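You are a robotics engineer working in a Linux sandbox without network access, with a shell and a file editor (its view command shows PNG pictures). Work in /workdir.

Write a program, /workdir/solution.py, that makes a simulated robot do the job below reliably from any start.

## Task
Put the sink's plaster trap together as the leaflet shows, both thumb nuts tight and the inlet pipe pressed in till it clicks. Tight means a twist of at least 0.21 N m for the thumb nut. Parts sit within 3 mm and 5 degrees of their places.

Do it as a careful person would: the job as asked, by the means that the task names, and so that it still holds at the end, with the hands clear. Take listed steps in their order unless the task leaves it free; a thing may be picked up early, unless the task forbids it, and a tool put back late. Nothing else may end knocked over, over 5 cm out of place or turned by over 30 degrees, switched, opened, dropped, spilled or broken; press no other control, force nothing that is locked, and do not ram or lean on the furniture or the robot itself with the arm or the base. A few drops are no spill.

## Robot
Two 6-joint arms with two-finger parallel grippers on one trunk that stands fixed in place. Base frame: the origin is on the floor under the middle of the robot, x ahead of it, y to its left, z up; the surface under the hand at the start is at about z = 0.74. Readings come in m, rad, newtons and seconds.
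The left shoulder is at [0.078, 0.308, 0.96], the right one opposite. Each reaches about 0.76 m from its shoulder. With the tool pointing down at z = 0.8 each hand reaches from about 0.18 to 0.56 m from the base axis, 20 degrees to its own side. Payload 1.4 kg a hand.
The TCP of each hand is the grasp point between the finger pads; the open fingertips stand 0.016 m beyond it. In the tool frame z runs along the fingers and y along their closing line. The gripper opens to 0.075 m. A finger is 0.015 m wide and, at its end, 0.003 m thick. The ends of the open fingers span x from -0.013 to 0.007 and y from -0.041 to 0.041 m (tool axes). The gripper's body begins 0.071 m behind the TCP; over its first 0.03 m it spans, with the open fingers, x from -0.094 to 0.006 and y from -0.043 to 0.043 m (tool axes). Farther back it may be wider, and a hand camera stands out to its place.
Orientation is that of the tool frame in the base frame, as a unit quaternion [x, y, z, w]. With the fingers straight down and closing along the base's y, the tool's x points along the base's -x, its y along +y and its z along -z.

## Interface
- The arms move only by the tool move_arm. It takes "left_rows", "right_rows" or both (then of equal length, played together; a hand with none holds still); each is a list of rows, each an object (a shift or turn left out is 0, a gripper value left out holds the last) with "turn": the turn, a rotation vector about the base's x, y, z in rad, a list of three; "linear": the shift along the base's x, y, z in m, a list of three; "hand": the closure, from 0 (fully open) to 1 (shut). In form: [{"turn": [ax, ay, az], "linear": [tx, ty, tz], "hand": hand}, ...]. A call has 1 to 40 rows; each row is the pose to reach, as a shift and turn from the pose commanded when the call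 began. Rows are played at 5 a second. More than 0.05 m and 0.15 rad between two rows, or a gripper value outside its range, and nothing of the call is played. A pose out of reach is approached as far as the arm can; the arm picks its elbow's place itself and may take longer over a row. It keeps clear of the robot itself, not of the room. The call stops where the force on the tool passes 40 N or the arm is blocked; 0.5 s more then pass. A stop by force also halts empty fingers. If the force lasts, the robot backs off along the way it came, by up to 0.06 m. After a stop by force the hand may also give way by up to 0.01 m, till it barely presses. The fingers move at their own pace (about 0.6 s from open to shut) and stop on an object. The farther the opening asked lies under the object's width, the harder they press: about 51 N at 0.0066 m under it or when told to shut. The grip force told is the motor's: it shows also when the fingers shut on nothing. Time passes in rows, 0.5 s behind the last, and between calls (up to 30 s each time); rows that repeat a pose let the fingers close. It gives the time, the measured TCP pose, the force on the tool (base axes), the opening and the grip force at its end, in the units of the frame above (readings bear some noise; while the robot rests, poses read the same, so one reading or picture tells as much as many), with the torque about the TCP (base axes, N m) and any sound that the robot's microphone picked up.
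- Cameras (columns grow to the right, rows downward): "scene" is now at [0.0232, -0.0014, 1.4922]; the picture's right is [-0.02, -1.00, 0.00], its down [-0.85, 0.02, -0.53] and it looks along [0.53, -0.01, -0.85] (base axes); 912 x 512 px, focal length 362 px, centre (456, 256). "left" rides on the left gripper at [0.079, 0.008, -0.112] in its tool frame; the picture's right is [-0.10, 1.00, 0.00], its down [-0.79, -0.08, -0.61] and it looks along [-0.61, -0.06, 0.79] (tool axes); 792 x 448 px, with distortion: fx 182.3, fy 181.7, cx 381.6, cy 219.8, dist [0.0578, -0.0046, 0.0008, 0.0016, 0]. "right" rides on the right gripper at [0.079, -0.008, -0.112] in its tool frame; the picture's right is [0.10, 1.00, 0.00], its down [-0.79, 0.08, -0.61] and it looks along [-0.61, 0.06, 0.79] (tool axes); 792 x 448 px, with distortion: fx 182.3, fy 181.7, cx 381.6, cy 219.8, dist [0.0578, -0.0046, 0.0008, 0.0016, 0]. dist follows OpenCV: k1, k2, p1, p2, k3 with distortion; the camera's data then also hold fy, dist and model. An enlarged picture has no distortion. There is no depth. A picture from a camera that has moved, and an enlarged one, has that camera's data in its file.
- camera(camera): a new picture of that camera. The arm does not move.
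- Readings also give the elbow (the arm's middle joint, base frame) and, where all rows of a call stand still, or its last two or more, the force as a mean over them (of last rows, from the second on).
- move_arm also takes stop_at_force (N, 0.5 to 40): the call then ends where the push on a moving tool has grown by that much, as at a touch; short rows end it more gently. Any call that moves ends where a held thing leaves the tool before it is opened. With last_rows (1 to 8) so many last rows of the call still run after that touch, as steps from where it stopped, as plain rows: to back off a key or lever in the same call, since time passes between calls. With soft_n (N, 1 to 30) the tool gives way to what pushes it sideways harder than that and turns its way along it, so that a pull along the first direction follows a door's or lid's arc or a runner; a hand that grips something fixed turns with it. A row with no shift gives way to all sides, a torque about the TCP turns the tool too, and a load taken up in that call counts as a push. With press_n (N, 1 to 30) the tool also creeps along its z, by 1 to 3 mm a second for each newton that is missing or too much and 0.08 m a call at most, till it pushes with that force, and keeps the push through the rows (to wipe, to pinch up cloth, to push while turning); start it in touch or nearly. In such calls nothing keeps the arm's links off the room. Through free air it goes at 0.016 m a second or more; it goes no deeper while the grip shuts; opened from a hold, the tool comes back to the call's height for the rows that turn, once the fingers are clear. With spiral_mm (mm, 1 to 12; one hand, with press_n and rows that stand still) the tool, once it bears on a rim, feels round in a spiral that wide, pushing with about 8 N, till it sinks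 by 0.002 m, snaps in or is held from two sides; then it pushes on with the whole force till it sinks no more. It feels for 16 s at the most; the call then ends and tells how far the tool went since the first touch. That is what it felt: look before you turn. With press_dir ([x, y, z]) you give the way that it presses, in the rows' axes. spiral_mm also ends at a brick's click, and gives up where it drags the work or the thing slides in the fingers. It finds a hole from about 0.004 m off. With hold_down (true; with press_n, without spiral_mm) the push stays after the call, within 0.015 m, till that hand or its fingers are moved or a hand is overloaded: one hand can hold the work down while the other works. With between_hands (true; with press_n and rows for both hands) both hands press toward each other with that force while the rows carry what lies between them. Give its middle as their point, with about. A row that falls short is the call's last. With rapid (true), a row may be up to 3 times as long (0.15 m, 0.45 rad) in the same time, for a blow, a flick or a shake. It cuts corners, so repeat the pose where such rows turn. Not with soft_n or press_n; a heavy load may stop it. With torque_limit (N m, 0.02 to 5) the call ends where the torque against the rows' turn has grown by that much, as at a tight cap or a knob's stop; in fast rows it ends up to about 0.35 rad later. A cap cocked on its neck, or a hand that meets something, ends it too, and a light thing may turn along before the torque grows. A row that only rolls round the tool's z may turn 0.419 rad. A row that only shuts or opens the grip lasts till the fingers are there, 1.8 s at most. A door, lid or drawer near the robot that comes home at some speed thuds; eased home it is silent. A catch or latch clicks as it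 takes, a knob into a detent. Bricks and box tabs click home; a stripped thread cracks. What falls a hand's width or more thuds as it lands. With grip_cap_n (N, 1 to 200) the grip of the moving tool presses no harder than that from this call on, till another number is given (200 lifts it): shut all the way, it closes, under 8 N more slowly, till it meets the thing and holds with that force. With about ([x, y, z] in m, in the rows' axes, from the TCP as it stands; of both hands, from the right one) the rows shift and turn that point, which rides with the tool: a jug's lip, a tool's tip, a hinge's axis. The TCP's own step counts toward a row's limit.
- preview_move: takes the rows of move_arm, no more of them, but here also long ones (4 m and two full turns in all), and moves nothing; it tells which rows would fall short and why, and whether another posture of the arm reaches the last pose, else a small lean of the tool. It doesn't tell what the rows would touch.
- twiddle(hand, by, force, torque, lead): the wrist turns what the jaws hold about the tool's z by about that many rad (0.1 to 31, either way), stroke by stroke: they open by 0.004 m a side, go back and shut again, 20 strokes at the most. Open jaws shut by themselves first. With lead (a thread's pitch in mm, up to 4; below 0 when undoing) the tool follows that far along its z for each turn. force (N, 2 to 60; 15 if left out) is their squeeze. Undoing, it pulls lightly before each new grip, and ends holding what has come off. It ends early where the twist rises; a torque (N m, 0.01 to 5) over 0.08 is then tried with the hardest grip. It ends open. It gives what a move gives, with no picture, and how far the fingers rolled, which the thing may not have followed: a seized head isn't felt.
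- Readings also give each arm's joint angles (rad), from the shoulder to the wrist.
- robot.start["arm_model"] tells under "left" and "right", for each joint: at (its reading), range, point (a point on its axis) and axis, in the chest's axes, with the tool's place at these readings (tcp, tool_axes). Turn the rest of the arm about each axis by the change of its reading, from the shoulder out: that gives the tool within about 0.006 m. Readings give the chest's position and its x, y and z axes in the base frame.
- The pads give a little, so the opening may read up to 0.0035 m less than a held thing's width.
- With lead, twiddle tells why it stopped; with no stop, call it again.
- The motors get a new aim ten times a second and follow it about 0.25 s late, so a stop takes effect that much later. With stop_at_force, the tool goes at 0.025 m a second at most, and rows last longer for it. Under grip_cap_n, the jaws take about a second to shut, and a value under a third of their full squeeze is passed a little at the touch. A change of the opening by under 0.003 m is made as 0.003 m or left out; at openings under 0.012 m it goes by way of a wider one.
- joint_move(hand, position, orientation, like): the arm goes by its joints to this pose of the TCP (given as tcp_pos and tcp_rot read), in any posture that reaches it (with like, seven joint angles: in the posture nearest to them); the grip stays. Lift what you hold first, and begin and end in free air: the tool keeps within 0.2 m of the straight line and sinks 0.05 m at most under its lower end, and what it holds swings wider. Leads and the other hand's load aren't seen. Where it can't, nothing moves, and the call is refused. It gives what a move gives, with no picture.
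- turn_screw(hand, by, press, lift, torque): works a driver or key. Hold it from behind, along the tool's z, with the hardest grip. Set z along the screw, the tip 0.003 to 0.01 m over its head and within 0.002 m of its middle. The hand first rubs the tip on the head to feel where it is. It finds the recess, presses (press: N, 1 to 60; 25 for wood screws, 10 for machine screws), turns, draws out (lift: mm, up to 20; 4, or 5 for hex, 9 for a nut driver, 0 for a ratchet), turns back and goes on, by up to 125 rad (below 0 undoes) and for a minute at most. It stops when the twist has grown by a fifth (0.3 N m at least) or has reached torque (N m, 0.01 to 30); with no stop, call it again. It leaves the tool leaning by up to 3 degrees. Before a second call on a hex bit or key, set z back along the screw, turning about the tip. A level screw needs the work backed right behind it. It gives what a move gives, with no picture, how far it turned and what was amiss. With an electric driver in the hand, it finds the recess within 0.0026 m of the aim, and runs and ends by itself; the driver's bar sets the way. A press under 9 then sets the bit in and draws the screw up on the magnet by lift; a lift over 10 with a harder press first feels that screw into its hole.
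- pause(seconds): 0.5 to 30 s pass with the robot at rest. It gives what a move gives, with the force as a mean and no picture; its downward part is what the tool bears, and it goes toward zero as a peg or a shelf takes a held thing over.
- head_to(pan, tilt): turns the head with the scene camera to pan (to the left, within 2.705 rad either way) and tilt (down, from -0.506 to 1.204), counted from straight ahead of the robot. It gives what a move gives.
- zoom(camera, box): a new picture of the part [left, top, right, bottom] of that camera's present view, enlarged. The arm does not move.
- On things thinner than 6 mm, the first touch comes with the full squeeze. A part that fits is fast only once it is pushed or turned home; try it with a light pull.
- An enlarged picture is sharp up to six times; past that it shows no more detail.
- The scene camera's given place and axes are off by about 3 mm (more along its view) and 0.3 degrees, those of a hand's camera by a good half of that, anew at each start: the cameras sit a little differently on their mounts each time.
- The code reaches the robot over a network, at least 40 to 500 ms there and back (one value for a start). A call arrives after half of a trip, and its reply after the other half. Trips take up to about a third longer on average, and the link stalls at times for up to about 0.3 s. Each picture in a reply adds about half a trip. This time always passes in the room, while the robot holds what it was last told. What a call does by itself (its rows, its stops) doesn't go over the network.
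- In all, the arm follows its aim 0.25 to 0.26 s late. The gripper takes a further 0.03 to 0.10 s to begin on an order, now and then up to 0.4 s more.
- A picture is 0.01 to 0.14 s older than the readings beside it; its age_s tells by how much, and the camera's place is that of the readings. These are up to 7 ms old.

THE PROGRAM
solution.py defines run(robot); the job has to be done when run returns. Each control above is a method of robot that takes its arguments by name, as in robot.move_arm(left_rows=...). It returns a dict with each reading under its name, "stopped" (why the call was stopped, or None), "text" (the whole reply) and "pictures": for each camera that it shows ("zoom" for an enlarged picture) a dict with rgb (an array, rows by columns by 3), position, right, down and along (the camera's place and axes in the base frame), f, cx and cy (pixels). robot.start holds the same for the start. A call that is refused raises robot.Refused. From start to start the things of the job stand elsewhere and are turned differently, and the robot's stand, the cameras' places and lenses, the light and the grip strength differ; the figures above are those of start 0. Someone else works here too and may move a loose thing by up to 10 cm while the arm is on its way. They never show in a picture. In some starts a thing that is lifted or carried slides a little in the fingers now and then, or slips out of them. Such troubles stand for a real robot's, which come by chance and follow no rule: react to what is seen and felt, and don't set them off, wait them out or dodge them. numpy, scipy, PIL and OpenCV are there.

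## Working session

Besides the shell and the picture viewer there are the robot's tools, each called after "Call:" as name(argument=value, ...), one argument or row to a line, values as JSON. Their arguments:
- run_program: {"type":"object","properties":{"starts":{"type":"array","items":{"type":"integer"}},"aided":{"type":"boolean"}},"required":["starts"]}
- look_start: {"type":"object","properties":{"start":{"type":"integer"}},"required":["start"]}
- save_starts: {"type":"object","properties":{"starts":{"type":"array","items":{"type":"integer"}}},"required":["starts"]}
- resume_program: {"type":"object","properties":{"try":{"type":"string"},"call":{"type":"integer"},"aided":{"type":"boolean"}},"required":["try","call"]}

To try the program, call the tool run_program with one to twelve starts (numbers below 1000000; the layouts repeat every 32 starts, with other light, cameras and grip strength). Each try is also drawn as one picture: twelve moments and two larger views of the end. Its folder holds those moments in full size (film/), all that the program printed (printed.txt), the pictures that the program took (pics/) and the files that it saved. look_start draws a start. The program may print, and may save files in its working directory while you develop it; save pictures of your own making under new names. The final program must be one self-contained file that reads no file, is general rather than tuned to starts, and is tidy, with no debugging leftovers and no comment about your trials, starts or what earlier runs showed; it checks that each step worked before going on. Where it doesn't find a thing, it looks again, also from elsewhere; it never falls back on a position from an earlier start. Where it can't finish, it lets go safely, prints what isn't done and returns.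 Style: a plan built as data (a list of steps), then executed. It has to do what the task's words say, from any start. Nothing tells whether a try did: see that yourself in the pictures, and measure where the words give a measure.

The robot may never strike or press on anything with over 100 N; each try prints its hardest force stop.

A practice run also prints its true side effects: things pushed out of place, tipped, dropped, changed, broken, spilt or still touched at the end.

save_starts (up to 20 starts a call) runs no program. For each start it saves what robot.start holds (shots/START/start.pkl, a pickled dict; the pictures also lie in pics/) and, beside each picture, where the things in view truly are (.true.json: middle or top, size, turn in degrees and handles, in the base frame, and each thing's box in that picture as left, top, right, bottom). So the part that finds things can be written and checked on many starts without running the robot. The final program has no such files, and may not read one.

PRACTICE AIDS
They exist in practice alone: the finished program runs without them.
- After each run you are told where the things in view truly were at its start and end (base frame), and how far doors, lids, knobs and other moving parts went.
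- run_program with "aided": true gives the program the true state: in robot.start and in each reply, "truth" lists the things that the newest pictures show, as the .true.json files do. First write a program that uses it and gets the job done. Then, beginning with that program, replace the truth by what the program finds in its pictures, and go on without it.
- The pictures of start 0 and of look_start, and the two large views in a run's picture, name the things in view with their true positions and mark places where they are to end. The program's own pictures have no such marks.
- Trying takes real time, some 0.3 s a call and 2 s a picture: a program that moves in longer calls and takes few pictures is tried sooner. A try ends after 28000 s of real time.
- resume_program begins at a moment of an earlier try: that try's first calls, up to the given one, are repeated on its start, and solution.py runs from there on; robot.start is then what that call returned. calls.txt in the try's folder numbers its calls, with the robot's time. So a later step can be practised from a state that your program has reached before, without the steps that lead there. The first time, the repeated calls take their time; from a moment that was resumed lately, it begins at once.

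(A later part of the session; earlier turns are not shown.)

```bash
cd /workdir; cat src/f_world.py
```

```text
# ---------------------------------------------------------------- the room

WORK_AREA = ((0.17, -0.45), (0.85, 0.45))
MIDDLE = on_table(0.45, 0)
GONE, SEEN, FOUND, SURE = 0.15, 0.25, 0.33, 0.55


def turned(rest, step, upto=360):
    return [spin(Z, angle * DEG) @ rest for angle in np.arange(0, upto, step)]


def lying(shape, tilt):
    """The pose of a shape that lies over the table's origin, with its z tilted that far towards x."""
    T = spin(Y, tilt)
    T = shifted(T, -apply(T, shape.middle) * (1, 1, 0))
    return shifted(T, -Z * apply(T, shape.cloud(MM * 2))[:, 2].min())


def loose(shift, turn, tilt=0):
    """Deviations of a thing on the table that may be off by so many mm and degrees."""
    return spread((shift, shift, 0.2 + tilt), (0.1 + tilt, 0.1 + tilt, turn))


def gripped(shift, turn, give=1.0):
    """Deviations of a thing between the pads, which leave it free in their plane and give a little."""
    return spread((shift, 0.5 * give, shift), (give, turn, give))


class World:
    """The robot, and all that its cameras have told about itself and the things before it.

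    Places are those that the scene camera sees, once it has been levelled on the table.
    """

    def __init__(self, robot):
        self.robot, self.belief = robot, Belief()
        self.belief.forget("scene camera", spread((0, 0, 6), (0.35, 0.35, 0)))
        self.arms = {side: Arm(self, side) for side in SIDES}
        self.lenses = {name: {**picture, "rgb": None, "size": np.array(picture["rgb"].shape[1::-1])}
                       for name, picture in robot.start["pictures"].items()}
        self.mounts = {name: View(name, picture).reported for name, picture in robot.start["pictures"].items()}
        for side, arm in self.arms.items():
            self.mounts[side] = inv(arm.reported) @ self.mounts[side]
        self.parts, self.sounds = [], []
        self.table, self.clutter = None, np.zeros((0, 3))

        upright = np.eye(4)
        self.tank = self.add("tank", tank_shape(), turned(upright, 5))
        self.lid = self.add("lid", lid_shape(), turned(upright, 5))
        self.weirs = [self.add(colour + " weir", weir_shape(colour), turned(pose(Z * RACK_FLOOR * MM), 6, 180), 2.5 * DEG)
                      for colour in SLOTS]
        self.basket = self.add("basket", basket_shape(), [upright] + turned(lying(basket_shape(), 87 * DEG), 12))
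        self.nuts = [self.add(name, nut_shape(), [upright]) for name in ("first nut", "second nut")]
        self.pipe = self.add("pipe", pipe_shape(), [upright, lying(pipe_shape(), np.pi)]
                             + turned(lying(pipe_shape(), 83 * DEG), 12))
        self.loose_parts = list(self.parts)
        self.rack = self.add("rack", rack_shape(), [])
        self.leaflet = self.add("leaflet", leaflet_shape(), [])

    def add(self, name, shape, rests, sway=0.0):
        self.parts.append(Part(self.belief, name, shape, np.array(rests), sway))
        return self.parts[-1]

    def known(self, but=()):
        return [part for part in self.parts if part.known() and part not in but]

    def call(self, name, **arguments):
        reply = getattr(self.robot, name)(**arguments)
        self.sounds += re.findall("[a-z]+", str(reply.get("heard") or ""))
        if "t" in reply:
            for arm in self.arms.values():
                arm.read(reply)
        return reply

    # ---- pictures

    def camera_pose(self, camera, reported):
        error = twist(self.belief[camera + " camera"])
        if camera in self.arms:
            arm = self.arms[camera]
            return arm.pose() @ inv(arm.reported) @ reported @ error
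        return MIDDLE @ error @ inv(MIDDLE) @ reported

    def turn_head(self, pan, tilt):
        self.call("head_to", pan=pan, tilt=tilt)
        self.mounts["scene"] = self.wide_view().reported

    def wide_view(self):
        return View("scene", self.call("camera", camera="scene")["pictures"]["scene"])

    def picture(self, camera, points, margin=0.012):
        """An enlarged picture of the points and a margin round them, taken at rest."""
        lens, mount = self.lenses[camera], self.mounts[camera]
        expected = self.arms[camera].reported @ mount if camera in self.arms else mount
        p = apply(inv(self.camera_pose(camera, expected)), points)
        rays = np.clip(p[:, :2] / np.maximum(p[:, 2:], 0.03), -2, 2)
        rays *= 1 + lens.get("dist", [0])[0] * (rays ** 2).sum(1, keepdims=True)
        pixels = np.clip(rays * lens["f"] + (lens["cx"], lens["cy"]), 0, lens["size"])
        extent = np.ptp(pixels, axis=0) + 2 * margin * lens["f"] / max(p[:, 2].mean(), 0.05)
        half = lens["size"] / 2 * np.clip((extent / lens["size"]).max(), 1 / 6, 0.8)
        middle = np.clip((pixels.min(0) + pixels.max(0)) / 2, half, lens["size"] - half)
        box = np.r_[middle - half, middle + half].round(1).tolist()
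        view = View(camera, self.call("zoom", camera=camera, box=box)["pictures"]["zoom"])
        if gap(view.reported, expected)[0] > 3.5 * MM:
            self.call("pause", seconds=3)
            view = View(camera, self.call("zoom", camera=camera, box=box)["pictures"]["zoom"])
        return view

    def hider(self, view, but=()):
        """A test of which points, given in the camera's frame, lie behind known things or the arms."""
        solids = [(part.shape, part.pose()) for part in self.known(but)]
        for side, arm in self.arms.items():
            *frames, tool = arm.links(arm.joints())
            solids.append((hand_shape(round(arm.opening / MM), side != view.camera), tool))
            solids += [] if side == view.camera else zip(LINK_SHAPES, frames)
        camera = self.camera_pose(view.camera, view.reported)
        solids = [(shape, inv(T) @ camera) for shape, T in solids]
        return lambda points: np.any([shape.hides(apply(T, points), T[:3, 3]) for shape, T in solids], 0)

    def prediction(self, view, part):
        """The part's pose before the camera as a function of the belief, and the blocks it depends on."""
        names = [view.camera + " camera"] + part.blocks()
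        names += self.arms[view.camera].blocks() if view.camera in self.arms else []
        return lambda: inv(self.camera_pose(view.camera, view.reported)) @ part.pose(), list(dict.fromkeys(names))

    def fit(self, view, part):
        predict, names = self.prediction(view, part)
        covariance = 1.5 * self.belief.uncertainty(predict, names) + np.diag(spread(0.3, 0.15) ** 2)
        hidden = self.hider(view, [part])
        fit = fit_edges(view, part.shape, predict(), covariance, hidden)
        if fit and part in self.weirs and part.parent is None and other_weir(view, part.shape, fit.C, hidden):
            fit.support = 0.0
        return fit

    def excuses(self, part):
        """Ways in which a part may have moved unseen: what has moved and how far, the support below which
        that is tried, and by how much it has to better it."""
        root = part.root()
        if part.parent in self.arms.values():
            return [(part, gripped(4, 6), 0.5, 0.06), (part, gripped(10, 15), FOUND, 0.15)]
        if root in self.loose_parts and part in (root, self.face(root)):
            return [(root, loose(5, 4), 0.5, 0.06), (root, loose(12, 10), FOUND, 0.21), (root, loose(8, 6, 7), 0.4, 0.21)]
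        return []

    def best_fit(self, view, part):
        """Fit a part where it is thought to be and, if that is not borne out well, with more freedom."""
        fit, before = self.fit(view, part), self.belief.covariance
        if fit is None or fit.shown < (0.06 if fit.support > 0.45 else 0.2):
            return None
        kept = before
        for moved, deviations, enough, gain in self.excuses(part):
            if fit.support < enough:
                self.belief.covariance = before.copy()
                moved.loosen(deviations)
                wider = self.fit(view, part)
                if wider and wider.shown > 0.2 and wider.support > max(SEEN, fit.support) + gain:
                    fit, kept = wider, self.belief.covariance
        self.belief.covariance = kept
        return fit

    def measure(self, view, part):
        """Learn from the part's edges in a picture. True if it shows, False if not, None if its place is hidden."""
        fit = self.best_fit(view, part)
        if fit and fit.support > SEEN:
            self.belief.learn(*self.prediction(view, part), fit)
        return fit and bool(fit.support > SEEN)

    def look(self, camera, parts, margin=0.012):
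        """Measure parts in one picture of them; tells of each whether it shows."""
        view = self.picture(camera, np.vstack([apply(part.pose(), part.shape.cloud(0.02)) for part in parts]), margin)
        return [self.measure(view, part) for part in parts]

    def best_of(self, view, part, poses, deviations, parent, pivot=None, favour=0.0):
        """Put a part at the one of some poses that a picture bears out best, and return the fit there."""
        def fit_at(T):
            part.put(T, deviations, parent, pivot)
            fit = self.fit(view, part)
            return fit if fit and fit.shown > 0.1 else None

        supports = [fit.support if fit else SEEN for fit in map(fit_at, poses)]
        return fit_at(poses[np.argmax(np.add(supports, favour))])

    def find_in_hand(self, arm):
        """Look for a held part that may have swung far round between the pads."""
        part, swings = arm.held, np.arange(-90, 91, 15) * DEG
        view, before = self.picture(arm.side, surface(part, coarse=True), 0.04), part.pose()
        poses = arm.pose() @ pose(PAD) @ spin(Y, swings) @ pose(-PAD) @ part.relative()
        fit = self.best_of(view, part, poses, gripped(4, 8), arm, PAD)
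        if fit and fit.support > FOUND:
            self.belief.learn(*self.prediction(view, part), fit)
        else:
            part.put(before, gripped(6, 10), arm, PAD)

    def shows_in_tank(self, view, weir, fit):
        """Whether a weir, as fitted, covers what shows of its colour through the tank's mouth."""
        (colour,), camera = weir.shape.marks, self.camera_pose(view.camera, view.reported)
        mouth = apply(inv(camera) @ self.tank.pose(), np.array(list(product(range(-93, 94), range(-50, 51), [RIM]))) * MM)
        pixels = view.pixels(np.eye(4), mouth)[None].astype(np.float32)
        coloured = mouth[cv2.remap(view.colours()[COLOURS.index(colour)], pixels, None, cv2.INTER_LINEAR)[0] > 0.7]
        covered = weir_shape(colour, margin=2).hides(apply(inv(fit.C), 2 * coloured), inv(fit.C)[:3, 3])
        return covered.sum() > max(0.85 * len(coloured), 50)

    # ---- finding things

    def overview(self):
        (near, right), (far, left) = WORK_AREA
        return self.picture("scene", np.array(list(product((near, far), (right, left), (TABLE,)))))

    def explained(self, view, part, T):
        """Whether known things stand where the part would be at T, or would hide it."""
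        marks = apply(inv(self.camera_pose(view.camera, view.reported)) @ T, np.vstack(list(part.shape.marks.values())))
        foot = apply(T, part.shape.middle) * (1, 1, 0) + Z * (TABLE + MM)
        others = [(other.shape, inv(other.pose())) for other in self.known([self.rack] * (part in self.weirs))]
        return self.hider(view)(marks).mean() > 0.85 or any(
            shape.hides(apply(back, [foot]), apply(back, foot + Z))[0] for shape, back in others)

    def face(self, part):
        """What shows of a part: of the closed tank, that is the lid."""
        return self.lid if self.lid.parent is part else part

    def adopt(self, view, part, T, fit):
        """Take a part to be where a fit has shown it."""
        up = (self.camera_pose(view.camera, view.reported) @ fit.C)[2, :3]
        part.put(T, loose(30, 20, 15 * (np.linalg.norm(up - T[2, :3]) > 3 * (DEG + part.sway))))
        self.belief.learn(*self.prediction(view, self.face(part)), fit)

    def find(self, search, part):
        """Try the likeliest poses in close pictures and keep the best, if any bears out. It counts against
        a fit that it floats off the table, or that the part was missed there before."""
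        part.lose()
        face, best, best_merit = self.face(part), None, -np.inf
        offset = np.eye(4) if face is part else face.relative()
        candidates = [(score, T) for score, T in search.candidates(face.shape, part.rests @ offset, 40)
                      if not self.explained(search.view, face, T)][:8]
        for score, T in candidates:
            if (best_merit > FOUND and score < 0.7 * candidates[0][0]) or (best_merit > SURE and part.shape.symmetry > 1):
                break
            part.put(T @ inv(offset), loose(search.cell / MM, 4))
            view = self.picture(search.view.camera, apply(T, face.shape.cloud(0.02)), 0.02)
            fit = self.best_fit(view, face)
            if fit and fit.shown > 0.25 and fit.support > FOUND:
                floats = abs(apply(self.camera_pose(view.camera, view.reported) @ fit.C - T, face.shape.middle)[2])
                merit = fit.support - 12 * max(floats - 3 * MM, 0) - 0.1 * face.misses()
                if merit > best_merit:
                    best, best_merit = (view, part.pose(), fit), merit
        part.lose()
        if best:
            self.adopt(best[0], part, *best[1:])

    def search(self, view, region=WORK_AREA, cell=3 * MM):
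        return Search(view, self.camera_pose(view.camera, view.reported), region, cell)

    def find_fixtures(self, wide_view):
        """The rack is where the weirs stand in it, and the leaflet stands behind the tank."""
        weirs = [weir for weir in self.weirs if weir.known()]
        T = on_table(*np.mean([weir.middle() for weir in weirs], 0)[:2], yaw_of(weirs[0].pose()))
        self.rack.put(T, loose(3, 1))
        view = self.picture("scene", apply(T, self.rack.shape.cloud(0.02)), 0.05)
        fit = self.fit(view, self.rack)
        if fit and fit.support > SEEN:
            self.adopt(view, self.rack, T, fit)
        behind = apply(self.tank.pose(), Y * 0.16)[:2]
        self.leaflet.rests = np.array([spin(Z, yaw_of(self.tank.pose()) + turn * DEG) @ spin(X, -LEAFLET_LEAN)
                                       for turn in range(-27, 28, 3)])
        self.find(self.search(wide_view, (behind - 0.135, behind + 0.135), 6 * MM), self.leaflet)

    def stays(self, view, part):
        """Whether a part is about where it was. If the wide picture leaves a doubt, a close one measures it."""
        fit, middle = self.fit(view, part), part.shape.middle
        if fit and fit.support > 0.45:
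            if np.linalg.norm(apply(fit.C - self.prediction(view, part)[0](), middle)) < 2 * MM:
                return True
        return self.look(view.camera, [part], 0.03) != [False]

    def locate(self, view, parts):
        """Check loose parts in a picture, and search it for those that are not where they were."""
        missing = [part for part in parts
                   if not part.known() or self.face(part).misses() or not self.stays(view, self.face(part))]
        for part in missing:
            part.lose()
        search = missing and self.search(view)
        for part in missing:
            self.find(search, part)

    def find_table(self, view):
        """The table top: a rectangle square to the rack, grown from round the parts till it meets an edge."""
        frame = on_table(0, 0, yaw_of(self.rack.pose()))
        feet = apply(inv(frame), np.vstack([apply(part.pose(), part.shape.cloud(0.02)) for part in self.known()]))
        feet = feet[feet[:, 2] < 0.02, :2]
        bounds = np.array([feet.min(0), feet.max(0)])
        image, C = view.balanced(), inv(self.camera_pose(view.camera, view.reported)) @ frame
        grown = bounds.copy()
        for end, axis in product((0, 1), repeat=2):
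            out = bounds[end, axis] + np.arange(-0.014, 0.3, 0.002) * (2 * end - 1)
            points = np.zeros((len(out), 120, 3))
            points[..., axis], points[..., 1 - axis] = out[:, None], np.linspace(*bounds[:, 1 - axis], 120)
            pixels = view.pixels(C, points).astype(np.float32)
            colours = cv2.remap(image, pixels, None, cv2.INTER_LINEAR, borderMode=cv2.BORDER_REPLICATE)
            step = np.percentile(np.abs(colours[3:] - colours[:-3]).max(2), 40, axis=1)
            unseen = view.shows(pixels[3:]).mean(1) < 0.5
            grown[end, axis] = out[np.append((step > 0.03) | unseen, True).argmax()]
        self.table = frame, grown

    def from_edge(self, points):
        """How far points lie within the edges of the table top."""
        frame, (low, high) = self.table
        p = apply(inv(frame), points)[..., :2]
        return np.minimum(p - low, high - p).min(-1)

    def find_clutter(self, view):
        """Spots of the table on which the picture shows something that is not a known part."""
        grid = np.stack(np.meshgrid(*(np.arange(low, high, 4 * MM) for low, high in zip(*WORK_AREA)),
                                    TABLE, indexing="ij"), -1)[:, :, 0]
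        image = view.balanced()
        odd = (np.ptp(image, axis=2) > 0.2) | (image.max(2) < 0.2) | (view.slopes()[0] > 0.93)
        C = inv(self.camera_pose(view.camera, view.reported))
        odd = cv2.remap(cv2.blur(odd.astype(np.float32), (4, 4)), view.pixels(C, grid).astype(np.float32),
                        None, cv2.INTER_LINEAR) > 0.5
        odd &= self.from_edge(grid) > 0.012
        near = ndimage.binary_dilation(odd, iterations=3)
        known = np.zeros_like(odd)
        known[near] = self.hider(view)(apply(C, grid[near]))
        self.clutter = grid[ndimage.binary_opening(odd & ~ndimage.binary_dilation(known, iterations=3), np.ones((2, 2)))]

    def take_stock(self):
        """With the arms out of the way, bring the places of all loose things up to date."""
        view = self.overview()
        self.locate(view, [part for part in self.loose_parts if part.parent is None])
        self.find_clutter(view)
```

```bash
cd /workdir; cat src/e_arm.py; cat src/d_belief.py
```

```text
# ---------------------------------------------------------------- arms

FULL_OPENING = 0.075
STIFFNESS = np.array([80.0, 80.0, 80.0, 10.0, 10.0, 10.0])
FRICTION = np.array([0.18, 0.75, 0.55, 0.3, 0.28, 0.33]) * DEG
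SHAKE = np.array([0.5, 1.5, -1.2, 0.8, 0.6, 0.7]) * DEG
PLAY = np.full(6, 0.2 * DEG)
STRETCHED = 55 * DEG
PARK = np.array([-0.9, -0.2, 1.75, 1.42, np.pi / 2, 0.0])


def tucked(q):
    """The parking posture, turned to where the arm points at q."""
    return np.r_[q[0], PARK[1:]]


class Arm:
    """One arm. Joint angles are true ones: the readings plus the offsets that the cameras found."""

    def __init__(self, world, side):
        self.world, self.side, self.belief = world, side, world.belief
        self.belief.forget(side + " base", spread((13, 11, 4), (0.02, 0.02, 0.3)))
        self.belief.forget(side + " joints", np.array([0.8, 1, 1.3, 2.8, 2.5, 2.5]) * DEG)
        self.belief.forget(side + " play", PLAY)
        self.belief.forget(side + " camera", spread((1.7, 1.7, 3), 0.25))
        self.read_joints = np.zeros(6)
        self.read(world.robot.start)
        self.lead = np.stack([np.zeros(6), FRICTION], 1)
        self.lead_covariance = np.tile(np.diag([0.35, 0.04]) * DEG ** 2, (6, 1, 1))
        self.resume()
        self.held = None

    def read(self, reply):
        self.reported = pose(reply[self.side + "_tcp_pos"],
                             Rotation.from_quat(reply[self.side + "_tcp_rot"]).as_rotvec())
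        self.opening, self.posture = reply[self.side + "_grip_width"], list(reply[self.side + "_joint angles"])
        joints = inverse(self.side, self.reported)[0]
        moved = np.linalg.norm(joints - self.read_joints)
        if moved > 0.006:
            self.belief.forget(self.side + " play", PLAY, 0.9 * np.exp(-moved / 0.5))
        self.read_joints = joints

    def offsets(self):
        return self.belief[self.side + " joints"] + self.belief[self.side + " play"]

    def joints(self):
        return self.read_joints + self.offsets()

    def base(self):
        return twist(self.belief[self.side + " base"])

    def links(self, q):
        return self.base() @ links(self.side, q)

    def pose(self):
        return self.links(self.joints())[3]

    def target(self):
        """The tool's pose that was last aimed at."""
        return self.links(self.aim + self.offsets())[3]

    def roll(self):
        """The last joint's angle in degrees, clockwise as seen from behind the tool."""
        return self.joints()[5] / DEG * (1 if self.side == "right" else -1)

    def bearing(self, point):
        """The way from the shoulder to a point, in degrees to the left."""
        x, y, _ = point - self.links(PARK)[0, :3, 3]
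        return np.arctan2(y, x) / DEG

    def blocks(self):
        return [f"{self.side} {block}" for block in ("base", "joints", "play")]

    def reach(self, T):
        """Joint angles for tool poses, the reach to spare and the room left to the joints' ends.
        An arm that falls short of its readings does so the more, the straighter it is."""
        q, spare = inverse(self.side, inv(self.base()) @ T)
        read, short = q - self.offsets(), max(-self.base()[0, 3], 0) * (q[..., 2] < STRETCHED)
        return q, spare - short / 2, np.minimum(read - JOINT_MIN, JOINT_MAX - read).min(-1)

    def solve(self, T):
        q, spare, room = self.reach(T)
        if spare < 1 * MM or room < 0.01:
            raise Trouble(f"the {self.side} arm does not reach the place")
        return q

    def resume(self):
        """Go on from where the arm is, at the start or after the robot has changed its own command."""
        self.commanded, self.aim, self.adrift = self.reported, self.read_joints, True
        self.heading, self.trim = np.zeros(6), np.zeros(6)

    def anchor(self):
        """Rows count from the robot's command, which is only roughly known while the arm is adrift.
        In free air, a move by the joints sets it anew."""
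        if self.adrift:
            with suppress(self.world.robot.Refused):
                self.adrift = bool(self.world.call(
                    "joint_move", hand=self.side, position=self.commanded[:3, 3].tolist(), like=self.posture,
                    orientation=Rotation.from_matrix(self.commanded[:3, :3]).as_quat().tolist())["stopped"])

    def play(self, poses, opening=None, **options):
        """Send poses, as the robot reads them, in as many rows and calls as they need."""
        rows = [self.commanded]
        for T in poses:
            last = rows[-1]
            count = int(max(np.divide(gap(last, T), (0.045, 0.14)))) + 1
            rows += [between(last, T, (k + 1) / count) for k in range(count)]
        hand = {} if opening is None else {"hand": float(np.clip(1 - opening / FULL_OPENING, 0, 1))}
        for first in range(1, len(rows), 40):
            batch, start = rows[first:first + 40], self.commanded
            turns = Rotation.from_matrix(np.array(batch)[:, :3, :3] @ start[:3, :3].T).as_rotvec()
            reply = self.world.call("move_arm", **options, **{self.side + "_rows": [
                {"linear": (T - start)[:3, 3].tolist(), "turn": turn.tolist(), **hand}
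                for T, turn in zip(batch, turns)]})
            self.commanded = batch[-1]
            if "out of reach" in reply["text"]:
                reply["stopped"] = reply["stopped"] or "out of reach"
            if reply["stopped"]:
                self.resume()
                break
        return reply

    def grip(self, opening, **options):
        return self.play([self.commanded], opening, **options)

    def command(self, aim, heading):
        q = aim + self.lead[:, 0] * (not self.adrift) + self.lead[:, 1] * heading + self.trim
        return forward(self.side, np.clip(q, JOINT_MIN + 0.015, JOINT_MAX - 0.015))

    def error(self):
        return (self.target() - self.pose())[:3, 3]

    def behind(self):
        return inverse(self.side, self.commanded)[0] - self.read_joints

    def learn_lead(self, joints):
        """Correct the sag and the friction of some joints from how far they stayed behind."""
        behind = self.behind()
        for j in np.flatnonzero(joints):
            h = np.array([1, self.heading[j]])
            P = self.lead_covariance[j] + np.diag([0.08, 0.04]) ** 2 * DEG ** 2
            gain = P @ h / (h @ P @ h + (0.2 * DEG) ** 2)
            self.lead[j] += gain * np.clip(behind[j] - h @ self.lead[j], -DEG, DEG)
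            self.lead_covariance[j] = P - np.outer(gain, h @ P)
        self.lead[:, 0] = np.clip(self.lead[:, 0], -2.5 * DEG, 2.5 * DEG)
        self.lead[:, 1] = np.clip(self.lead[:, 1], 0.4 * FRICTION, 2 * FRICTION)

    def follow(self, path, free=True, strains=0.0, **options):
        """Pass through joint angles, one a row, leading each joint by what friction holds it back."""
        poses, before, path = [], self.read_joints, np.array(path) - self.offsets()
        for aim, strained in zip(path, path + strains):
            self.heading = np.clip(self.heading + (aim - self.aim) / (0.15 * DEG), -1, 1)
            self.aim = aim
            poses.append(self.command(strained, self.heading))
        reply = self.play(poses, **options)
        if free:
            if reply["stopped"] or np.linalg.norm(self.error()) > 0.03:
                raise Trouble(f"the {self.side} arm has stopped short of its aim")
            if self.aim[2] > STRETCHED and not self.adrift:
                self.learn_lead((np.abs(self.heading) == 1) & (np.abs(self.aim - before) > DEG))
        return reply

    def go(self, waypoints, **options):
        """Move through joint angles, easing into each of them."""
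        path, self.trim = [self.aim + self.offsets()], np.zeros(6)
        for q in waypoints:
            start = path[-1]
            travel = np.divide(gap(forward(self.side, start), forward(self.side, q)), (0.04, 0.13))
            path += [start + (q - start) * share for share in eased(max(*travel, np.abs(q - start).max() / 0.13))]
        return self.follow(path[1:], **options)

    def slide(self, T, pace=0.015, **options):
        """Move the tool in a straight line to T, by at most pace a row. A stretched arm is slow to arrive."""
        start = self.target()
        shares = np.r_[eased(max(np.divide(gap(start, T), (pace, 5 * pace)))), np.ones(4 * (self.aim[2] < STRETCHED))]
        return self.follow([self.solve(between(start, T, share)) for share in shares], **options)

    def strain(self, q, point, force):
        """How far the joints give when the tool pushes on a point with a force."""
        T, moved = self.links(q)[3], self.links(q + 1e-6 * np.eye(6))[3]
        return (apply(moved @ inv(T), point) - point) @ force / 1e-6 / STIFFNESS

    def bear(self, poses, forces, point, aside=0.0):
        """Pass through poses while bearing down on a point with the given forces, and pushing it aside."""
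        path = [self.solve(T) for T in poses]
        return self.follow(path, False, np.array([self.strain(q, point, aside - Z * force) for q, force
                                                  in zip(path, np.broadcast_to(forces, len(path)))]))

    def shake(self, poses, strength, dying=10):
        """Pass through poses with the joints shaken to and fro, so that friction cannot hold them off.
        The shaking dies down over some rows at the last pose."""
        rows = []
        for k, share in enumerate(np.r_[np.ones(len(poses)), np.linspace(0.9, 0, dying)]):
            self.aim = self.solve(poses[min(k, len(poses) - 1)]) - self.offsets()
            rows.append(self.command(self.aim + SHAKE * strength * share * (-1) ** k, 0))
        self.heading = np.zeros(6)
        return self.play(rows)

    def settle(self, T, tolerance):
        """Slide to a pose and, if friction or sag keep the tool off it, shake it there, making up for what
        it has missed by. A stretched arm swings when it is shaken, so it comes down anew instead."""
        self.slide(T, free=False)
        for attempt in range(5):
            if np.linalg.norm(self.error()) < tolerance + attempt * 0.4 * MM:
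                break
            miss = np.clip(self.aim - self.read_joints, -DEG, DEG)
            if self.aim[2] < STRETCHED:
                self.trim += 0.7 * miss
                self.slide(shifted(T, Z * 0.015), free=False)
                self.slide(T, free=False)
            else:
                self.trim += 0.5 * miss * (attempt > 0)
                self.shake([T] * 2, 1, 10 + 4 * attempt)

    def roll_torque(self, reply):
        """The torque against a clockwise roll: the mean of its reading and of what the last joint's lag tells."""
        lag = abs(self.behind()[5] - self.lead[5, 0]) - FRICTION[5]
        return (reply[self.side + "_torque"][2] + STIFFNESS[5] * lag) / 2


def eased(steps):
    """Shares of a move that begins and ends slowly, and is no faster than one of so many even steps."""
    share = np.linspace(0, 1, int(1.5 * steps) + 3)[1:]
    return share ** 2 * (3 - 2 * share)
# ---------------------------------------------------------------- what is known

def spread(shift, turn):
    """Standard deviations of a twist, from mm and degrees."""
    return np.r_[np.ones(3) * shift * MM, np.ones(3) * turn * DEG]


class Belief:
    """One Gaussian over blocks of six errors each: of cameras, of joints and of the parts' poses."""

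    def __init__(self):
        self.slices, self.mean, self.covariance = {}, np.zeros(0), np.zeros((0, 0))

    def __getitem__(self, name):
        return self.mean[self.slices[name]]

    def forget(self, name, deviations, keep=0.0):
        """Let a block fall back, wholly or in part, to zero with the given deviations."""
        if name not in self.slices:
            self.slices[name] = slice(len(self.mean), len(self.mean) + 6)
            self.mean, self.covariance = np.pad(self.mean, (0, 6)), np.pad(self.covariance, (0, 6))
        block = self.slices[name]
        self.mean[block] *= keep
        self.covariance[block] *= keep
        self.covariance[:, block] *= keep
        self.doubt(name, deviations * np.sqrt(1 - keep ** 2))

    def doubt(self, name, deviations):
        """Widen a block by six independent deviations, or along each row of a matrix."""
        block, rows = self.slices[name], np.diag(deviations) if np.ndim(deviations) == 1 else deviations
        self.covariance[block, block] += rows.T @ rows

    def jacobian(self, predict, names):
        """How the pose that predict() returns is twisted by the errors of the named blocks."""
        back, H = inv(predict()), np.zeros((6, len(self.mean)))
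        for name, k in product(names, range(6)):
            i = self.slices[name].start + k
            self.mean[i] += 1e-6
            D = (back @ predict()) / 1e-6
            self.mean[i] -= 1e-6
            H[:, i] = D[0, 3], D[1, 3], D[2, 3], D[2, 1], D[0, 2], D[1, 0]
        return H

    def uncertainty(self, predict, names):
        H = self.jacobian(predict, names)
        return H @ self.covariance @ H.T

    def learn(self, predict, names, fit):
        """Iterated Kalman update with a fit of the pose that predict() returns."""
        before = self.mean.copy()
        for _ in range(3):
            H = self.jacobian(predict, names)
            gain = self.covariance @ H.T @ inv(fit.information @ H @ self.covariance @ H.T + np.eye(6))
            miss = H @ (self.mean - before) - untwist(inv(fit.C) @ predict())
            self.mean = before + gain @ (fit.information @ miss + fit.pull)
        self.covariance -= gain @ fit.information @ H @ self.covariance
        self.covariance = (self.covariance + self.covariance.T) / 2


class Part:
    """A thing with a pose on the table (parent None), in a hand or on another part.
    One that sways can lean about its y axis while it stands on the table."""

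    def __init__(self, belief, name, shape, rests, sway=0.0):
        self.belief, self.name, self.shape, self.rests, self.sway = belief, name, shape, rests, sway
        self.parent = self.local = self.pivot = None
        self.missed_at = []

    def put(self, T, deviations, parent=None, pivot=None):
        """Start anew from a pose; its errors are along the parent's axes and about the pivot."""
        self.parent = parent
        self.local = T if parent is None else inv(parent.pose()) @ T
        self.pivot = apply(self.local, self.shape.middle) if pivot is None else pivot
        self.belief.forget(self.name, deviations)
        self.loosen()

    def loosen(self, deviations=np.zeros(6)):
        """Allow that it has moved or swayed unseen."""
        self.belief.doubt(self.name, deviations)
        if self.parent is None:
            axis = self.local[:3, 1] * self.sway
            self.belief.doubt(self.name, np.r_[np.cross(axis, self.pivot - self.local[:3, 3]), axis][None])

    def lose(self):
        self.parent = self.local = None

    def root(self):
        """The part on which this one sits, or else itself."""
        return self.parent if isinstance(self.parent, Part) else self

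    def known(self):
        return self.root().local is not None

    def relative(self):
        error = self.belief[self.name]
        return pose(self.pivot + error[:3], error[3:]) @ shifted(self.local, -self.pivot)

    def pose(self):
        return self.relative() if self.parent is None else self.parent.pose() @ self.relative()

    def steadied(self):
        """Its pose without the sway, which the fingers take out as they shut."""
        T = self.pose()
        return pose(T[:3, 3], Z * yaw_of(T)) if self.parent is None and tilt_of(T) < 4 * self.sway else T

    def middle(self):
        return apply(self.pose(), self.shape.middle)

    def misses(self):
        """How often a hand's camera has looked for it in vain where it is now thought to be."""
        return sum(np.linalg.norm(place - self.middle()) < 0.03 for place in self.missed_at)

    def blocks(self):
        return [self.name] + ([] if self.parent is None else self.parent.blocks())
```

```bash
cd /workdir; cat src/g_plan.py
```

```text
# ---------------------------------------------------------------- ways to hold the parts

PAD = np.array([-2, 0, 8]) * MM
RELEASE_PLAY, APPROACH = 9 * MM, 45 * MM


def hold_at(point, heading, lean):
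    """The tool with its pads at a point (mm): pointing down, leaned towards x, then turned about z."""
    return pose(np.array(point) * MM) @ spin(Z, heading * DEG) @ spin(Y, np.pi - lean * DEG) @ pose(-PAD)


@dataclass
class Grasp:
    """Tool poses in the part's frame: where the fingers shut, and where they then hold it. They come
    with so much play, and askew by so many degrees."""
    take: np.ndarray
    hold: np.ndarray
    play: float
    skew: float
    cost: float

    def askew(self):
        return self.skew > 5


def grasp(point, heading, lean, cost=0.0, skew=0):
    hold = hold_at(point, heading, lean)
    return Grasp(hold @ pose(PAD) @ spin(X, skew * DEG) @ pose(-PAD), hold, 0.04 if abs(skew) > 10 else 0.022,
                 abs(skew), cost + min((lean / 50) ** 2, 1) + (skew / 15) ** 2)


@dataclass
class Handling:
    """The grasps of a part, its width in them, its lift off the table and the poses it is set down in."""
    grasps: list
    width: float
    lift: float
    stands: list = field(default_factory=list)

    def each(self, name):
        return np.array([getattr(grasp, name) for grasp in self.grasps])


def weir_handling(colour):
    """By the middle of the top edge, or, from afar, by a corner and askew."""
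    top = WEIR_HEIGHTS[colour]
    return Handling([grasp((0, 0, top - 9), 90, lean) for lean in range(-40, 41, 10)]
                    + [grasp((0, -40, top - depth), 90, lean, 5 - depth / 3, skew) for depth, lean, skew
                       in product((6, 9), (40, 48, 54, 59, 63, 66), range(-42, 43, 3))], 5 * MM, 0.1)


def handlings():
    upright = [np.eye(4)]
    nut = Handling([grasp((0, 0, 11.5), 0, lean) for lean in (-30, -15, 0, 15, 25, 32, 38, 44, 50)],
                   28 * MM, 0.045, upright)
    return {
        **{colour + " weir": weir_handling(colour) for colour in SLOTS},
        "tank": Handling([grasp((0, y, 79), heading, lean) for y, heading, lean
                          in product((-68, 68), (90, 270), range(-50, 51, 10))], 29 * MM, 0.045),
        "lid": Handling([grasp((x, 0, 17 + abs(lean) / 17), heading, lean, (x / 40) ** 2) for x, heading, lean
                         in product((-12, 2, 18, 33), (0, 180), (-51, -45, -38, -30, -15, 0, 15, 30, 38, 45, 51))],
                        14.5 * MM, 0.05, turned(np.eye(4), 30)),
        "basket": Handling([grasp((0, 0, 68), 0, lean) for lean in range(-150, 151, 10)], 48 * MM, 0.07,
                           upright * 4 + turned(lying(basket_shape(), 87 * DEG), 30)),
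        "first nut": nut,
        "second nut": nut,
        "pipe": Handling([grasp((0, 0, 52), 0, lean) for lean in range(-150, 151, 10)], 42 * MM, 0.06,
                         upright * 4 + turned(lying(pipe_shape(), 83 * DEG), 30)),
    }


# ---------------------------------------------------------------- obstacles and reach

def shortage(value, least, ample):
    """A cost that grows from 0 to 1 as a value falls from ample to least, and is infinite below."""
    share = np.maximum(ample - value, 0) / (ample - least)
    return np.where(share > 1, np.inf, share ** 2)


def reach_cost(arm, tools, rise):
    """How hard it is for the arm to be at the tool poses and that far above them."""
    costs = []
    for height in (0, rise):
        _, spare, room = arm.reach(shifted(tools, Z * height))
        costs.append(2 * shortage(spare, 3 * MM, 0.035) + 2 * shortage(room, 0.08, 0.35))
    radius = np.linalg.norm(tools[..., :2, 3] - arm.links(PARK)[0, :2, 3], axis=-1)
    return np.maximum(*costs) + 0.3 * radius


def surface(part, T=None, coarse=False):
    """Points on a part where it is, or at the given poses."""
    step = 2.5 * part.shape.step if coarse else 0.6 * part.shape.step
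    return apply(part.pose() if T is None else T, part.shape.cloud(step))


class Terrain:
    """The heights of the things on the table, each widened by a few margins."""

    CELL, CORNER, CELLS = 2 * MM, np.array([-0.1, -0.8]), np.array([560, 800])
    MARGINS = np.array([2, 6, 12, 24]) * MM

    def __init__(self, *clouds):
        points = np.vstack(clouds)
        heights = np.zeros(self.CELLS, np.float32)
        np.maximum.at(heights.ravel(), self.index(points), points[:, 2])
        discs = [cv2.getStructuringElement(cv2.MORPH_ELLIPSE, (size, size))
                 for size in 2 * np.rint(self.MARGINS / self.CELL).astype(int) + 1]
        self.levels = [cv2.dilate(heights, disc).ravel() + np.float32(0.7 * margin)
                       for disc, margin in zip(discs, self.MARGINS)]

    def index(self, points):
        row, column = (np.clip((points[..., k] - self.CORNER[k]) / self.CELL, 0, self.CELLS[k] - 1).astype(np.int32)
                       for k in (0, 1))
        return row * self.CELLS[1] + column

    def cost(self, poses, points, prices, above_table=-1.0):
        """For a cloud at each of the poses, the price of the widest margin that it keeps (or of none)."""
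        kept = []
        for batch in np.array_split(poses.astype(np.float32), len(poses) // 500 + 1):
            p = np.swapaxes(batch[:, :3, :3] @ points.T.astype(np.float32) + batch[:, :3, 3:], 1, 2)
            cells, z = self.index(p), p[..., 2]
            kept.append(sum((z > level[cells]).all(1) for level in self.levels) * (z.min(1) > TABLE + above_table))
        return np.array(prices, float)[np.concatenate(kept)]

    def hand_cost(self, tools, opening):
        opening = round(opening / MM)
        cost = self.cost(tools, finger_points(opening), (np.inf, 1.5, 0.3, 0, 0), 0.5 * MM)
        free = np.isfinite(cost)
        lowest = apply(tools[free], palm_points(opening))[..., 2].min(1, initial=np.inf)
        cost[free] += (self.cost(tools[free], palm_points(opening), (np.inf, np.inf, 2.5, 0.6, 0))
                       + 2 * shortage(lowest - TABLE, 0, 0.018))
        return cost

    def arm_cost(self, arm, q, opening):
        *frames, tools = arm.links(q)
        cost = self.hand_cost(tools, opening)
        for shape, poses in zip(LINK_SHAPES[1:], frames[1:]):
            free = np.isfinite(cost)
            cost[free] += self.cost(poses[free], shape.cloud(0.036), (np.inf, np.inf, np.inf, 1, 0))
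        return cost

    def grasp_cost(self, arm, tools, opening, rise):
        """The cost of reach and of tight spots for an array of tool poses."""
        cost = reach_cost(arm, tools, rise)
        free = np.isfinite(cost)
        cost[free] += self.arm_cost(arm, arm.reach(tools[free])[0], opening)
        return cost


# ---------------------------------------------------------------- routes

HOP_COST, DRAG_COST = 3.0, 3.0
SAG = 25 * MM


@dataclass(eq=False)
class Step:
    """A part, its seat in the tank's frame and the skill that fastens it. Steps with one number may go in
    any order. Heights count from the seat: the part comes down from hover, meets its guides at mouth
    and is well in them at inside. It may be let go at any of the drops. A nut may be wanted slack."""
    number: int
    name: str
    part: Part
    seat: np.ndarray
    hover: float
    mouth: float
    inside: float
    fasten: str = "lower"
    most_lean: float = 50 * DEG
    drops: tuple = (0.0,)
    slack: bool = False
    done: bool = False

    def turn(self):
        """The turn about z, one that makes no difference to the part, with which it is nearest to its seat."""
        each = 2 * np.pi / self.part.shape.symmetry
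        return round(yaw_of(self.part.relative()) / each) * each

    def entered(self):
        """Whether the part is well in its guides."""
        if not isinstance(self.part.parent, Part):
            return False
        off = inv(self.seat @ spin(Z, self.turn())) @ self.part.relative()
        askew = self.part.shape.turn_between(np.eye(4), off)
        return off[2, 3] < self.inside and np.linalg.norm(off[:2, 3]) < 4 * MM and askew < 4 * DEG


@dataclass
class Hop:
    """One carry. Its goal is on the table or, with a step, in the tank's frame."""
    arm: Arm
    part: Part
    grasp: Grasp
    goal: np.ndarray
    step: Step = None


def variants(part, poses):
    """The poses with each of the turns that make no difference to the part."""
    count = part.shape.symmetry
    return poses[..., None, :, :] @ spin(Z, np.arange(count) * 2 * np.pi / count)


class Planner:
    """Chooses arms, grasps, resting places and paths."""

    def __init__(self, world):
        self.world, self.arms, self.tank = world, list(world.arms.values()), world.tank
        self.handlings = handlings()
        self.failures = []

    def terrain(self, but=()):
        held = [arm.held for arm in self.arms]
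        return Terrain(self.world.clutter + Z * 0.04, *map(surface, self.world.known([*but, *held])))

    def table(self, terrain, part, poses, taking, rise):
        """Costs by arm, pose, grasp and variant of taking the part at, or bringing it to, the poses."""
        handling = self.handlings[part.name]
        tools = variants(part, poses)[:, None] @ handling.each("take" if taking else "hold")[:, None]
        plays = handling.each("play") if taking else np.full(len(handling.grasps), RELEASE_PLAY)
        costs = np.empty((2, *tools.shape[:3]))
        for play in set(plays):
            costs[:, :, plays == play] = [terrain.grasp_cost(arm, tools[:, plays == play], handling.width + play, rise)
                                          for arm in self.arms]
        return costs + taking * handling.each("cost")[:, None]

    def take_costs(self, part, without=()):
        """By arm, grasp and variant, for the part where it is. Grasps like those that have failed cost more,
        and a full hand can only keep what it has."""
        handling = self.handlings[part.name]
        costs = self.table(self.terrain(without), part, part.steadied()[None], True, APPROACH)[:, 0]
        for hop in self.failures:
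            if hop.part is part:
                takes = variants(part, np.eye(4)) @ handling.each("take")[:, None]
                alike = np.exp(4 * (np.einsum("gvij,ij->gv", takes[..., :3, :3], hop.grasp.take[:3, :3]) - 3))
                costs[self.arms.index(hop.arm)] += 0.3 + 0.5 * alike + 0.7 * alike.max(1, keepdims=True) ** 5
        costs[[bool(arm.held) or part.parent in self.arms for arm in self.arms]] = np.inf
        if part.parent in self.arms:
            unlike = np.abs(handling.each("hold") @ part.relative() - np.eye(4)).sum((1, 2))
            costs[self.arms.index(part.parent), unlike.argmin()] = 0
        return costs

    def easiest_first(self, steps):
        """Sort the steps that are due by how well their parts can be taken."""
        due = [step for step in steps if step.number == steps[0].number]
        steps[:len(due)] = sorted(due, key=lambda step: self.take_costs(step.part).min() if step.part.known() else np.inf)

    def movable(self, steps):
        """Of each part that can be moved to elsewhere on the table, the first step."""
        return [step for k, step in enumerate(steps) if step.part.known() and step.part.parent is None
                and self.handlings[step.part.name].stands and step.part not in [other.part for other in steps[:k]]
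                and np.isfinite(self.take_costs(step.part)).any()]

    def seat_costs(self, step, places, mind_others):
        """By arm, place of the tank, grasp and variant; also the poses of the variants in the tank's frame.
        What stands round the tank may be left out of account."""
        handling, tank = self.handlings[step.part.name], self.tank.pose()
        opening = handling.width + RELEASE_PLAY
        drops = np.repeat(step.drops, step.part.shape.symmetry)
        seats = shifted(np.tile(variants(step.part, step.seat), (len(step.drops), 1, 1)), drops[:, None] * Z)
        holds, which = np.unique(handling.each("hold").round(9), axis=0, return_inverse=True)
        tools = seats @ holds[:, None]
        inside = [part for part in self.world.known([step.part]) if part.root() is self.tank]
        base = Terrain(*map(surface, inside)).hand_cost((tank @ tools).reshape(-1, 4, 4), opening).reshape(tools.shape[:2])
        base += drops / 0.02
        base[tilt_of(tools @ spin(Y, np.pi)) > step.most_lean + DEG] = np.inf
        free = np.isfinite(base)
        rise = (step.hover - np.broadcast_to(drops, base.shape)[free])[:, None]
        rolls = (-90, 0, 90) if step.fasten == "screw" else (0,)
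        costs = np.full((2, len(places), *base.shape), np.inf)
        placed, others = places[:, None] @ tools[free], mind_others and self.terrain([step.part, *inside])
        for arm, cost in zip(self.arms, costs):
            reach = np.max([reach_cost(arm, placed @ spin(Z, roll * DEG), rise) for roll in rolls], 0)
            if others:
                within = np.isfinite(reach)
                reach[within] += others.arm_cost(arm, arm.reach(placed[within])[0], opening) / 2
            cost[:, free] = base[free] + reach
        return costs[:, :, which.ravel()], seats

    def spots(self, terrain, part):
        """Poses in which the part can be set down clear of everything, and their costs."""
        stands = self.handlings[part.name].stands or turned(np.eye(4), 30, 180)
        grid = product(np.arange(0.21, 0.62, 0.025), np.arange(-0.315, 0.32, 0.035), stands)
        poses = np.array([shifted(T, (x, y, TABLE)) for x, y, T in grid]).reshape(-1, 4, 4)
        cloud = surface(part, np.eye(4), coarse=True)
        cost = terrain.cost(poses, cloud, (np.inf, np.inf, np.inf, 1, 0))
        cost[self.world.from_edge(apply(poses, np.clip(cloud, -0.07, 0.07) * (1, 0.7, 1))).min(1) < 0.012] = np.inf
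        for hop in self.failures:
            if not hop.step:
                cost += 3 * (np.linalg.norm((poses - hop.goal)[:, :3, 3], axis=1) < 0.07)
        free = np.random.default_rng(0).permutation(np.flatnonzero(np.isfinite(cost)))[:500]
        return poses[free], cost[free]

    def resting_place(self, arm):
        """The easiest pose in which the arm can put down what it holds."""
        part, terrain, handling = arm.held, self.terrain(), self.handlings[arm.held.name]
        spots, costs = self.spots(terrain, part)
        goals = variants(part, spots).reshape(-1, 4, 4)
        costs = np.repeat(costs, part.shape.symmetry) + terrain.grasp_cost(
            arm, goals @ inv(part.relative()), handling.width + RELEASE_PLAY, handling.lift)
        if not np.isfinite(costs).any():
            raise Trouble(f"there is no room to put the {part.name} down")
        return goals[costs.argmin()]

    def route(self, step, place=None, swept=None):
        """The first hop of the cheapest chain of carries that seats the part. With a place for the tank
        and the points that it sweeps on its way there, the part waits clear of those."""
        part, handling = step.part, self.handlings[step.part.name]
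        terrain, take = self.terrain(but=[part]), self.take_costs(part)
        seat, seats = self.seat_costs(step, (self.tank.pose() if place is None else place)[None], place is None)
        seat = seat[:, 0]
        chains = [] if swept is not None else [(seat, seats, step)]
        if handling.stands and not step.entered() and (not chains or (take.min(2) + seat.min(2)).min() > HOP_COST):
            spots, spot_costs = self.spots(terrain, part)
            give = self.table(terrain, part, spots, False, handling.lift) + spot_costs[:, None, None]
            again = give.min(3) + handling.each("cost") + HOP_COST
            to_go = seat.min(2)
            extra = 0 if swept is None else Terrain(swept).cost(
                spots, surface(part, np.eye(4), coarse=True), (np.inf, np.inf, np.inf, 3, 0))
            for _ in range(2 * bool(len(spots))):
                resting = (again + to_go[:, None]).min((0, 2)) + extra
                onward = (give + resting[:, None, None]).swapaxes(1, 2).reshape(*to_go.shape, -1)
                chains.append((onward, variants(part, spots).reshape(-1, 4, 4), None))
                to_go, extra = onward.min(2), 0
        totals = np.array([take.min(2) + costs.min(2) for costs, _, _ in chains])
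        if not np.isfinite(totals).any():
            raise Trouble(f"there is no way to bring the {part.name} to its place")
        chain, a, g = np.unravel_index(totals.argmin(), totals.shape)
        (costs, goals, seating), chosen = chains[chain], handling.grasps[g]
        chosen = replace(chosen, take=variants(part, np.eye(4))[take[a, g].argmin()] @ chosen.take)
        return Hop(self.arms[a], part, chosen, goals[costs[a, g].argmin()], seating)

    def footing(self, places):
        """How far the tank would stand from the table's edge at each of the places."""
        cloud = surface(self.tank, np.eye(4), coarse=True)
        return self.world.from_edge(apply(places, cloud[cloud[:, 2] < MM])).min(1)

    def step_costs(self, step, places, mind_others=True):
        """What a step would cost with the tank at each of the places. A nut may turn the tank along."""
        take = self.take_costs(step.part).min(2) if step.part.known() else np.inf
        if not np.isfinite(take).any():
            take = np.full((2, 1), HOP_COST)
        if self.handlings[step.part.name].stands:
            take = np.minimum(take, take.min() + HOP_COST + self.handlings[step.part.name].each("cost"))
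        brink = (step.fasten == "screw") * 6 * np.maximum(1 - self.footing(places) / 0.04, 0) ** 2
        return (self.seat_costs(step, places, mind_others)[0].min(3) + take[:, None]).min((0, 2)) + brink

    def drag(self, steps, clear_of=None):
        """A hop that brings the tank to where the steps are easiest, or one that clears its way there;
        None if it is best left where it is. It may have to end clear of some points."""
        world, here = self.world, self.tank.pose()
        if clear_of is None and self.step_costs(steps[0], here[None])[0] < HOP_COST:
            return None
        grid = product(np.arange(0.28, 0.58, 0.025), np.arange(-0.24, 0.25, 0.03), np.arange(-60, 61, 15) * DEG)
        places = np.array([here] + [on_table(x, y, yaw_of(here) + turn) for x, y, turn in grid])
        cloud = surface(self.tank, np.eye(4), coarse=True)
        places = places[(self.footing(places) > 0.012) | (np.arange(len(places)) == 0)]
        ways = np.array([[between(here, T, share) for share in (0.2, 0.4, 0.6, 0.8, 1)] for T in places])
        movable = self.movable(steps)
        fixed = self.terrain([step.part for step in movable] + [part for part in world.parts if part.root() is self.tank])
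        cost = fixed.cost(ways.reshape(-1, 4, 4), cloud, (np.inf, np.inf, 3, 1, 0)).reshape(-1, 5).max(1)
        cost[0] = 0
        places, ways, cost = (a[np.isfinite(cost)] for a in (places, ways, cost))
        pull = self.table(fixed, self.tank, places, False, 0.045)[..., 0] + self.take_costs(self.tank)[:, None, :, 0]
        blocked = np.array([Terrain(surface(step.part)).cost(ways.reshape(-1, 4, 4), cloud, (1, 1, 1, 0, 0))
                            .reshape(-1, 5).max(1) for step in movable]).reshape(-1, len(places))
        cost += DRAG_COST + pull.min((0, 2)) + HOP_COST * blocked.sum(0)
        cost[0] = 0
        if clear_of is not None:
            cost += Terrain(clear_of).cost(places, cloud, (np.inf, np.inf, np.inf, 1, 0))
        free = np.isfinite(cost)
        cost[free] += self.step_costs(steps[0], places[free])
        free = np.isfinite(cost)
        for step in steps[1:]:
            later = np.minimum(self.step_costs(step, places[free], False), 100)
            cost[free] += np.minimum(later, later.min(initial=100) + 2 * DRAG_COST)
        while best := cost.argmin():
            if not blocked[:, best].any():
                a, g = np.unravel_index(pull[:, best].argmin(), pull[:, best].shape)
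                return Hop(self.arms[a], self.tank, self.handlings["tank"].grasps[g], places[best])
            swept = np.vstack([surface(self.tank, between(here, places[best], share)) for share in np.linspace(0, 1, 9)])
            with suppress(Trouble):
                return self.route(movable[blocked[:, best].argmax()], places[best], swept)
            cost[blocked.any(0) & (np.linalg.norm((places - places[best])[:, :3, 3], axis=1) < 0.045)] = np.inf
        return None

    def make_room(self, steps):
        """A hop that takes away what keeps the hands from the first step's part; None if nothing does."""
        part = steps[0].part
        now = self.take_costs(part)
        if now.min() < HOP_COST or part.parent:
            return None
        movable = self.movable([step for step in steps if step.part is not part])
        without = [step.part for step in movable]
        costs = self.take_costs(part, without)
        if tank_in_way := not np.isfinite(costs).any():
            costs = self.take_costs(part, without + [other for other in self.world.parts if other.root() is self.tank])
        a, g, variant = np.unravel_index(costs.argmin(), costs.shape)
        if not costs.min() + HOP_COST < now[a].min():
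            return None
        tool = variants(part, part.steadied())[variant] @ self.handlings[part.name].grasps[g].take
        hand = apply(tool, hand_shape(70, True).cloud(5 * MM))
        hand = hand[hand[:, 2] < TABLE + 0.12]
        if tank_in_way:
            return self.drag(steps, hand)
        nearest = min(movable, key=lambda step: distance.cdist(surface(step.part, coarse=True), hand).min())
        return self.route(nearest, self.tank.pose(), hand)

    def next_hop(self, steps):
        return self.make_room(steps) or self.drag(steps) or self.route(steps[0])

    def path(self, arm, goal, opening):
        """Joint angles to pass through to get to the goal with a wide berth."""
        terrain, start = self.terrain(), arm.joints()

        def detours(q):
            above, spare, room = arm.reach(np.array([shifted(arm.links(q)[3], Z * up) for up in (0.05, 0.12)]))
            raised = list(above[(spare > 3 * MM) & (room > 0.03)])
            return [[]] + [[via] for via in raised] + [
                before + [tucked(q)] for before in [[]] + [[via] for via in raised]]

        def leg_cost(a, b):
            length = gap(forward(arm.side, a), forward(arm.side, b))[0] + 0.15 * np.abs(b - a).max()
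            q = np.linspace(a, b, int(length / 0.012) + 2)
            tools, width = arm.links(q)[3], round(opening / MM)
            clouds = [finger_points(width)] + ([surface(arm.held, arm.held.relative(), True)] if arm.held else [])
            tight = terrain.arm_cost(arm, q, opening) + sum(
                terrain.cost(tools, cloud, (np.inf, 8, 3, 0.5, 0), 0.01) for cloud in clouds)
            tight += terrain.cost(shifted(tools, -Z * SAG), clouds[-1], (4, 3, 2, 0.5, 0))
            return length * (1 + 4 * np.minimum(tight, 1000).mean()) + 0.05, np.isfinite(tight[1:]).all()

        best, legs = (np.inf, None), {}
        for out, back in product(detours(start), detours(goal)):
            points = [start, *out, *back[::-1], goal]
                key = a.tobytes() + b.tobytes()
                legs[key] = legs.get(key) or leg_cost(a, b)
            costs, free = zip(*(legs[a.tobytes() + b.tobytes()] for a, b in zip(points, points[1:])))
            if all(free) and sum(costs) < best[0]:
                best = sum(costs), points[1:]
        if best[1] is None:
            raise Trouble(f"the {arm.side} arm finds no free way")
        return best[1]


def assembly(world):
    """The plan: the steps of the leaflet, in its order. One tight nut alone would lever the lid up,
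    so both are run down before either is tightened."""
    def at(x=0, y=0, z=0):
        return pose(np.array([x, y, z]) * MM)

    def nut_step(number, name, side, slack=False):
        nut, y = world.nuts[side], (-STUD_Y, STUD_Y)[side]
        return Step(number, name, nut, at(y=y, z=lid_top), 0.045, 0.016, 0.009, "screw", 0, slack=slack)

    lid_top = RIM + LID_THICKNESS
    return [
        *(Step(1, f"slide the {weir.name} into its slots", weir, at(x=slot, z=FLOOR), 0.105, 0.08, 0.07,
               most_lean=70 * DEG, drops=(0, 0.015, 0.03, 0.045)) for weir, slot in zip(world.weirs, SLOTS.values())),
        Step(2, "stand the basket in its ring", world.basket, at(x=INLET_X, z=FLOOR), 0.105, 0.0094, 0.003),
        Step(3, "put the lid on", world.lid, at(z=RIM), 0.045, 0.02, 0.01, most_lean=52 * DEG),
        nut_step(4, "run the first nut down", 0, slack=True),
        nut_step(5, "run the second nut down and tighten it", 1),
        nut_step(6, "tighten the first nut", 0),
        Step(7, "press the inlet pipe in", world.pipe, at(x=INLET_X, z=lid_top + 1), 0.045, 0.015, 0.006,
             "press", 20 * DEG),
    ]
```

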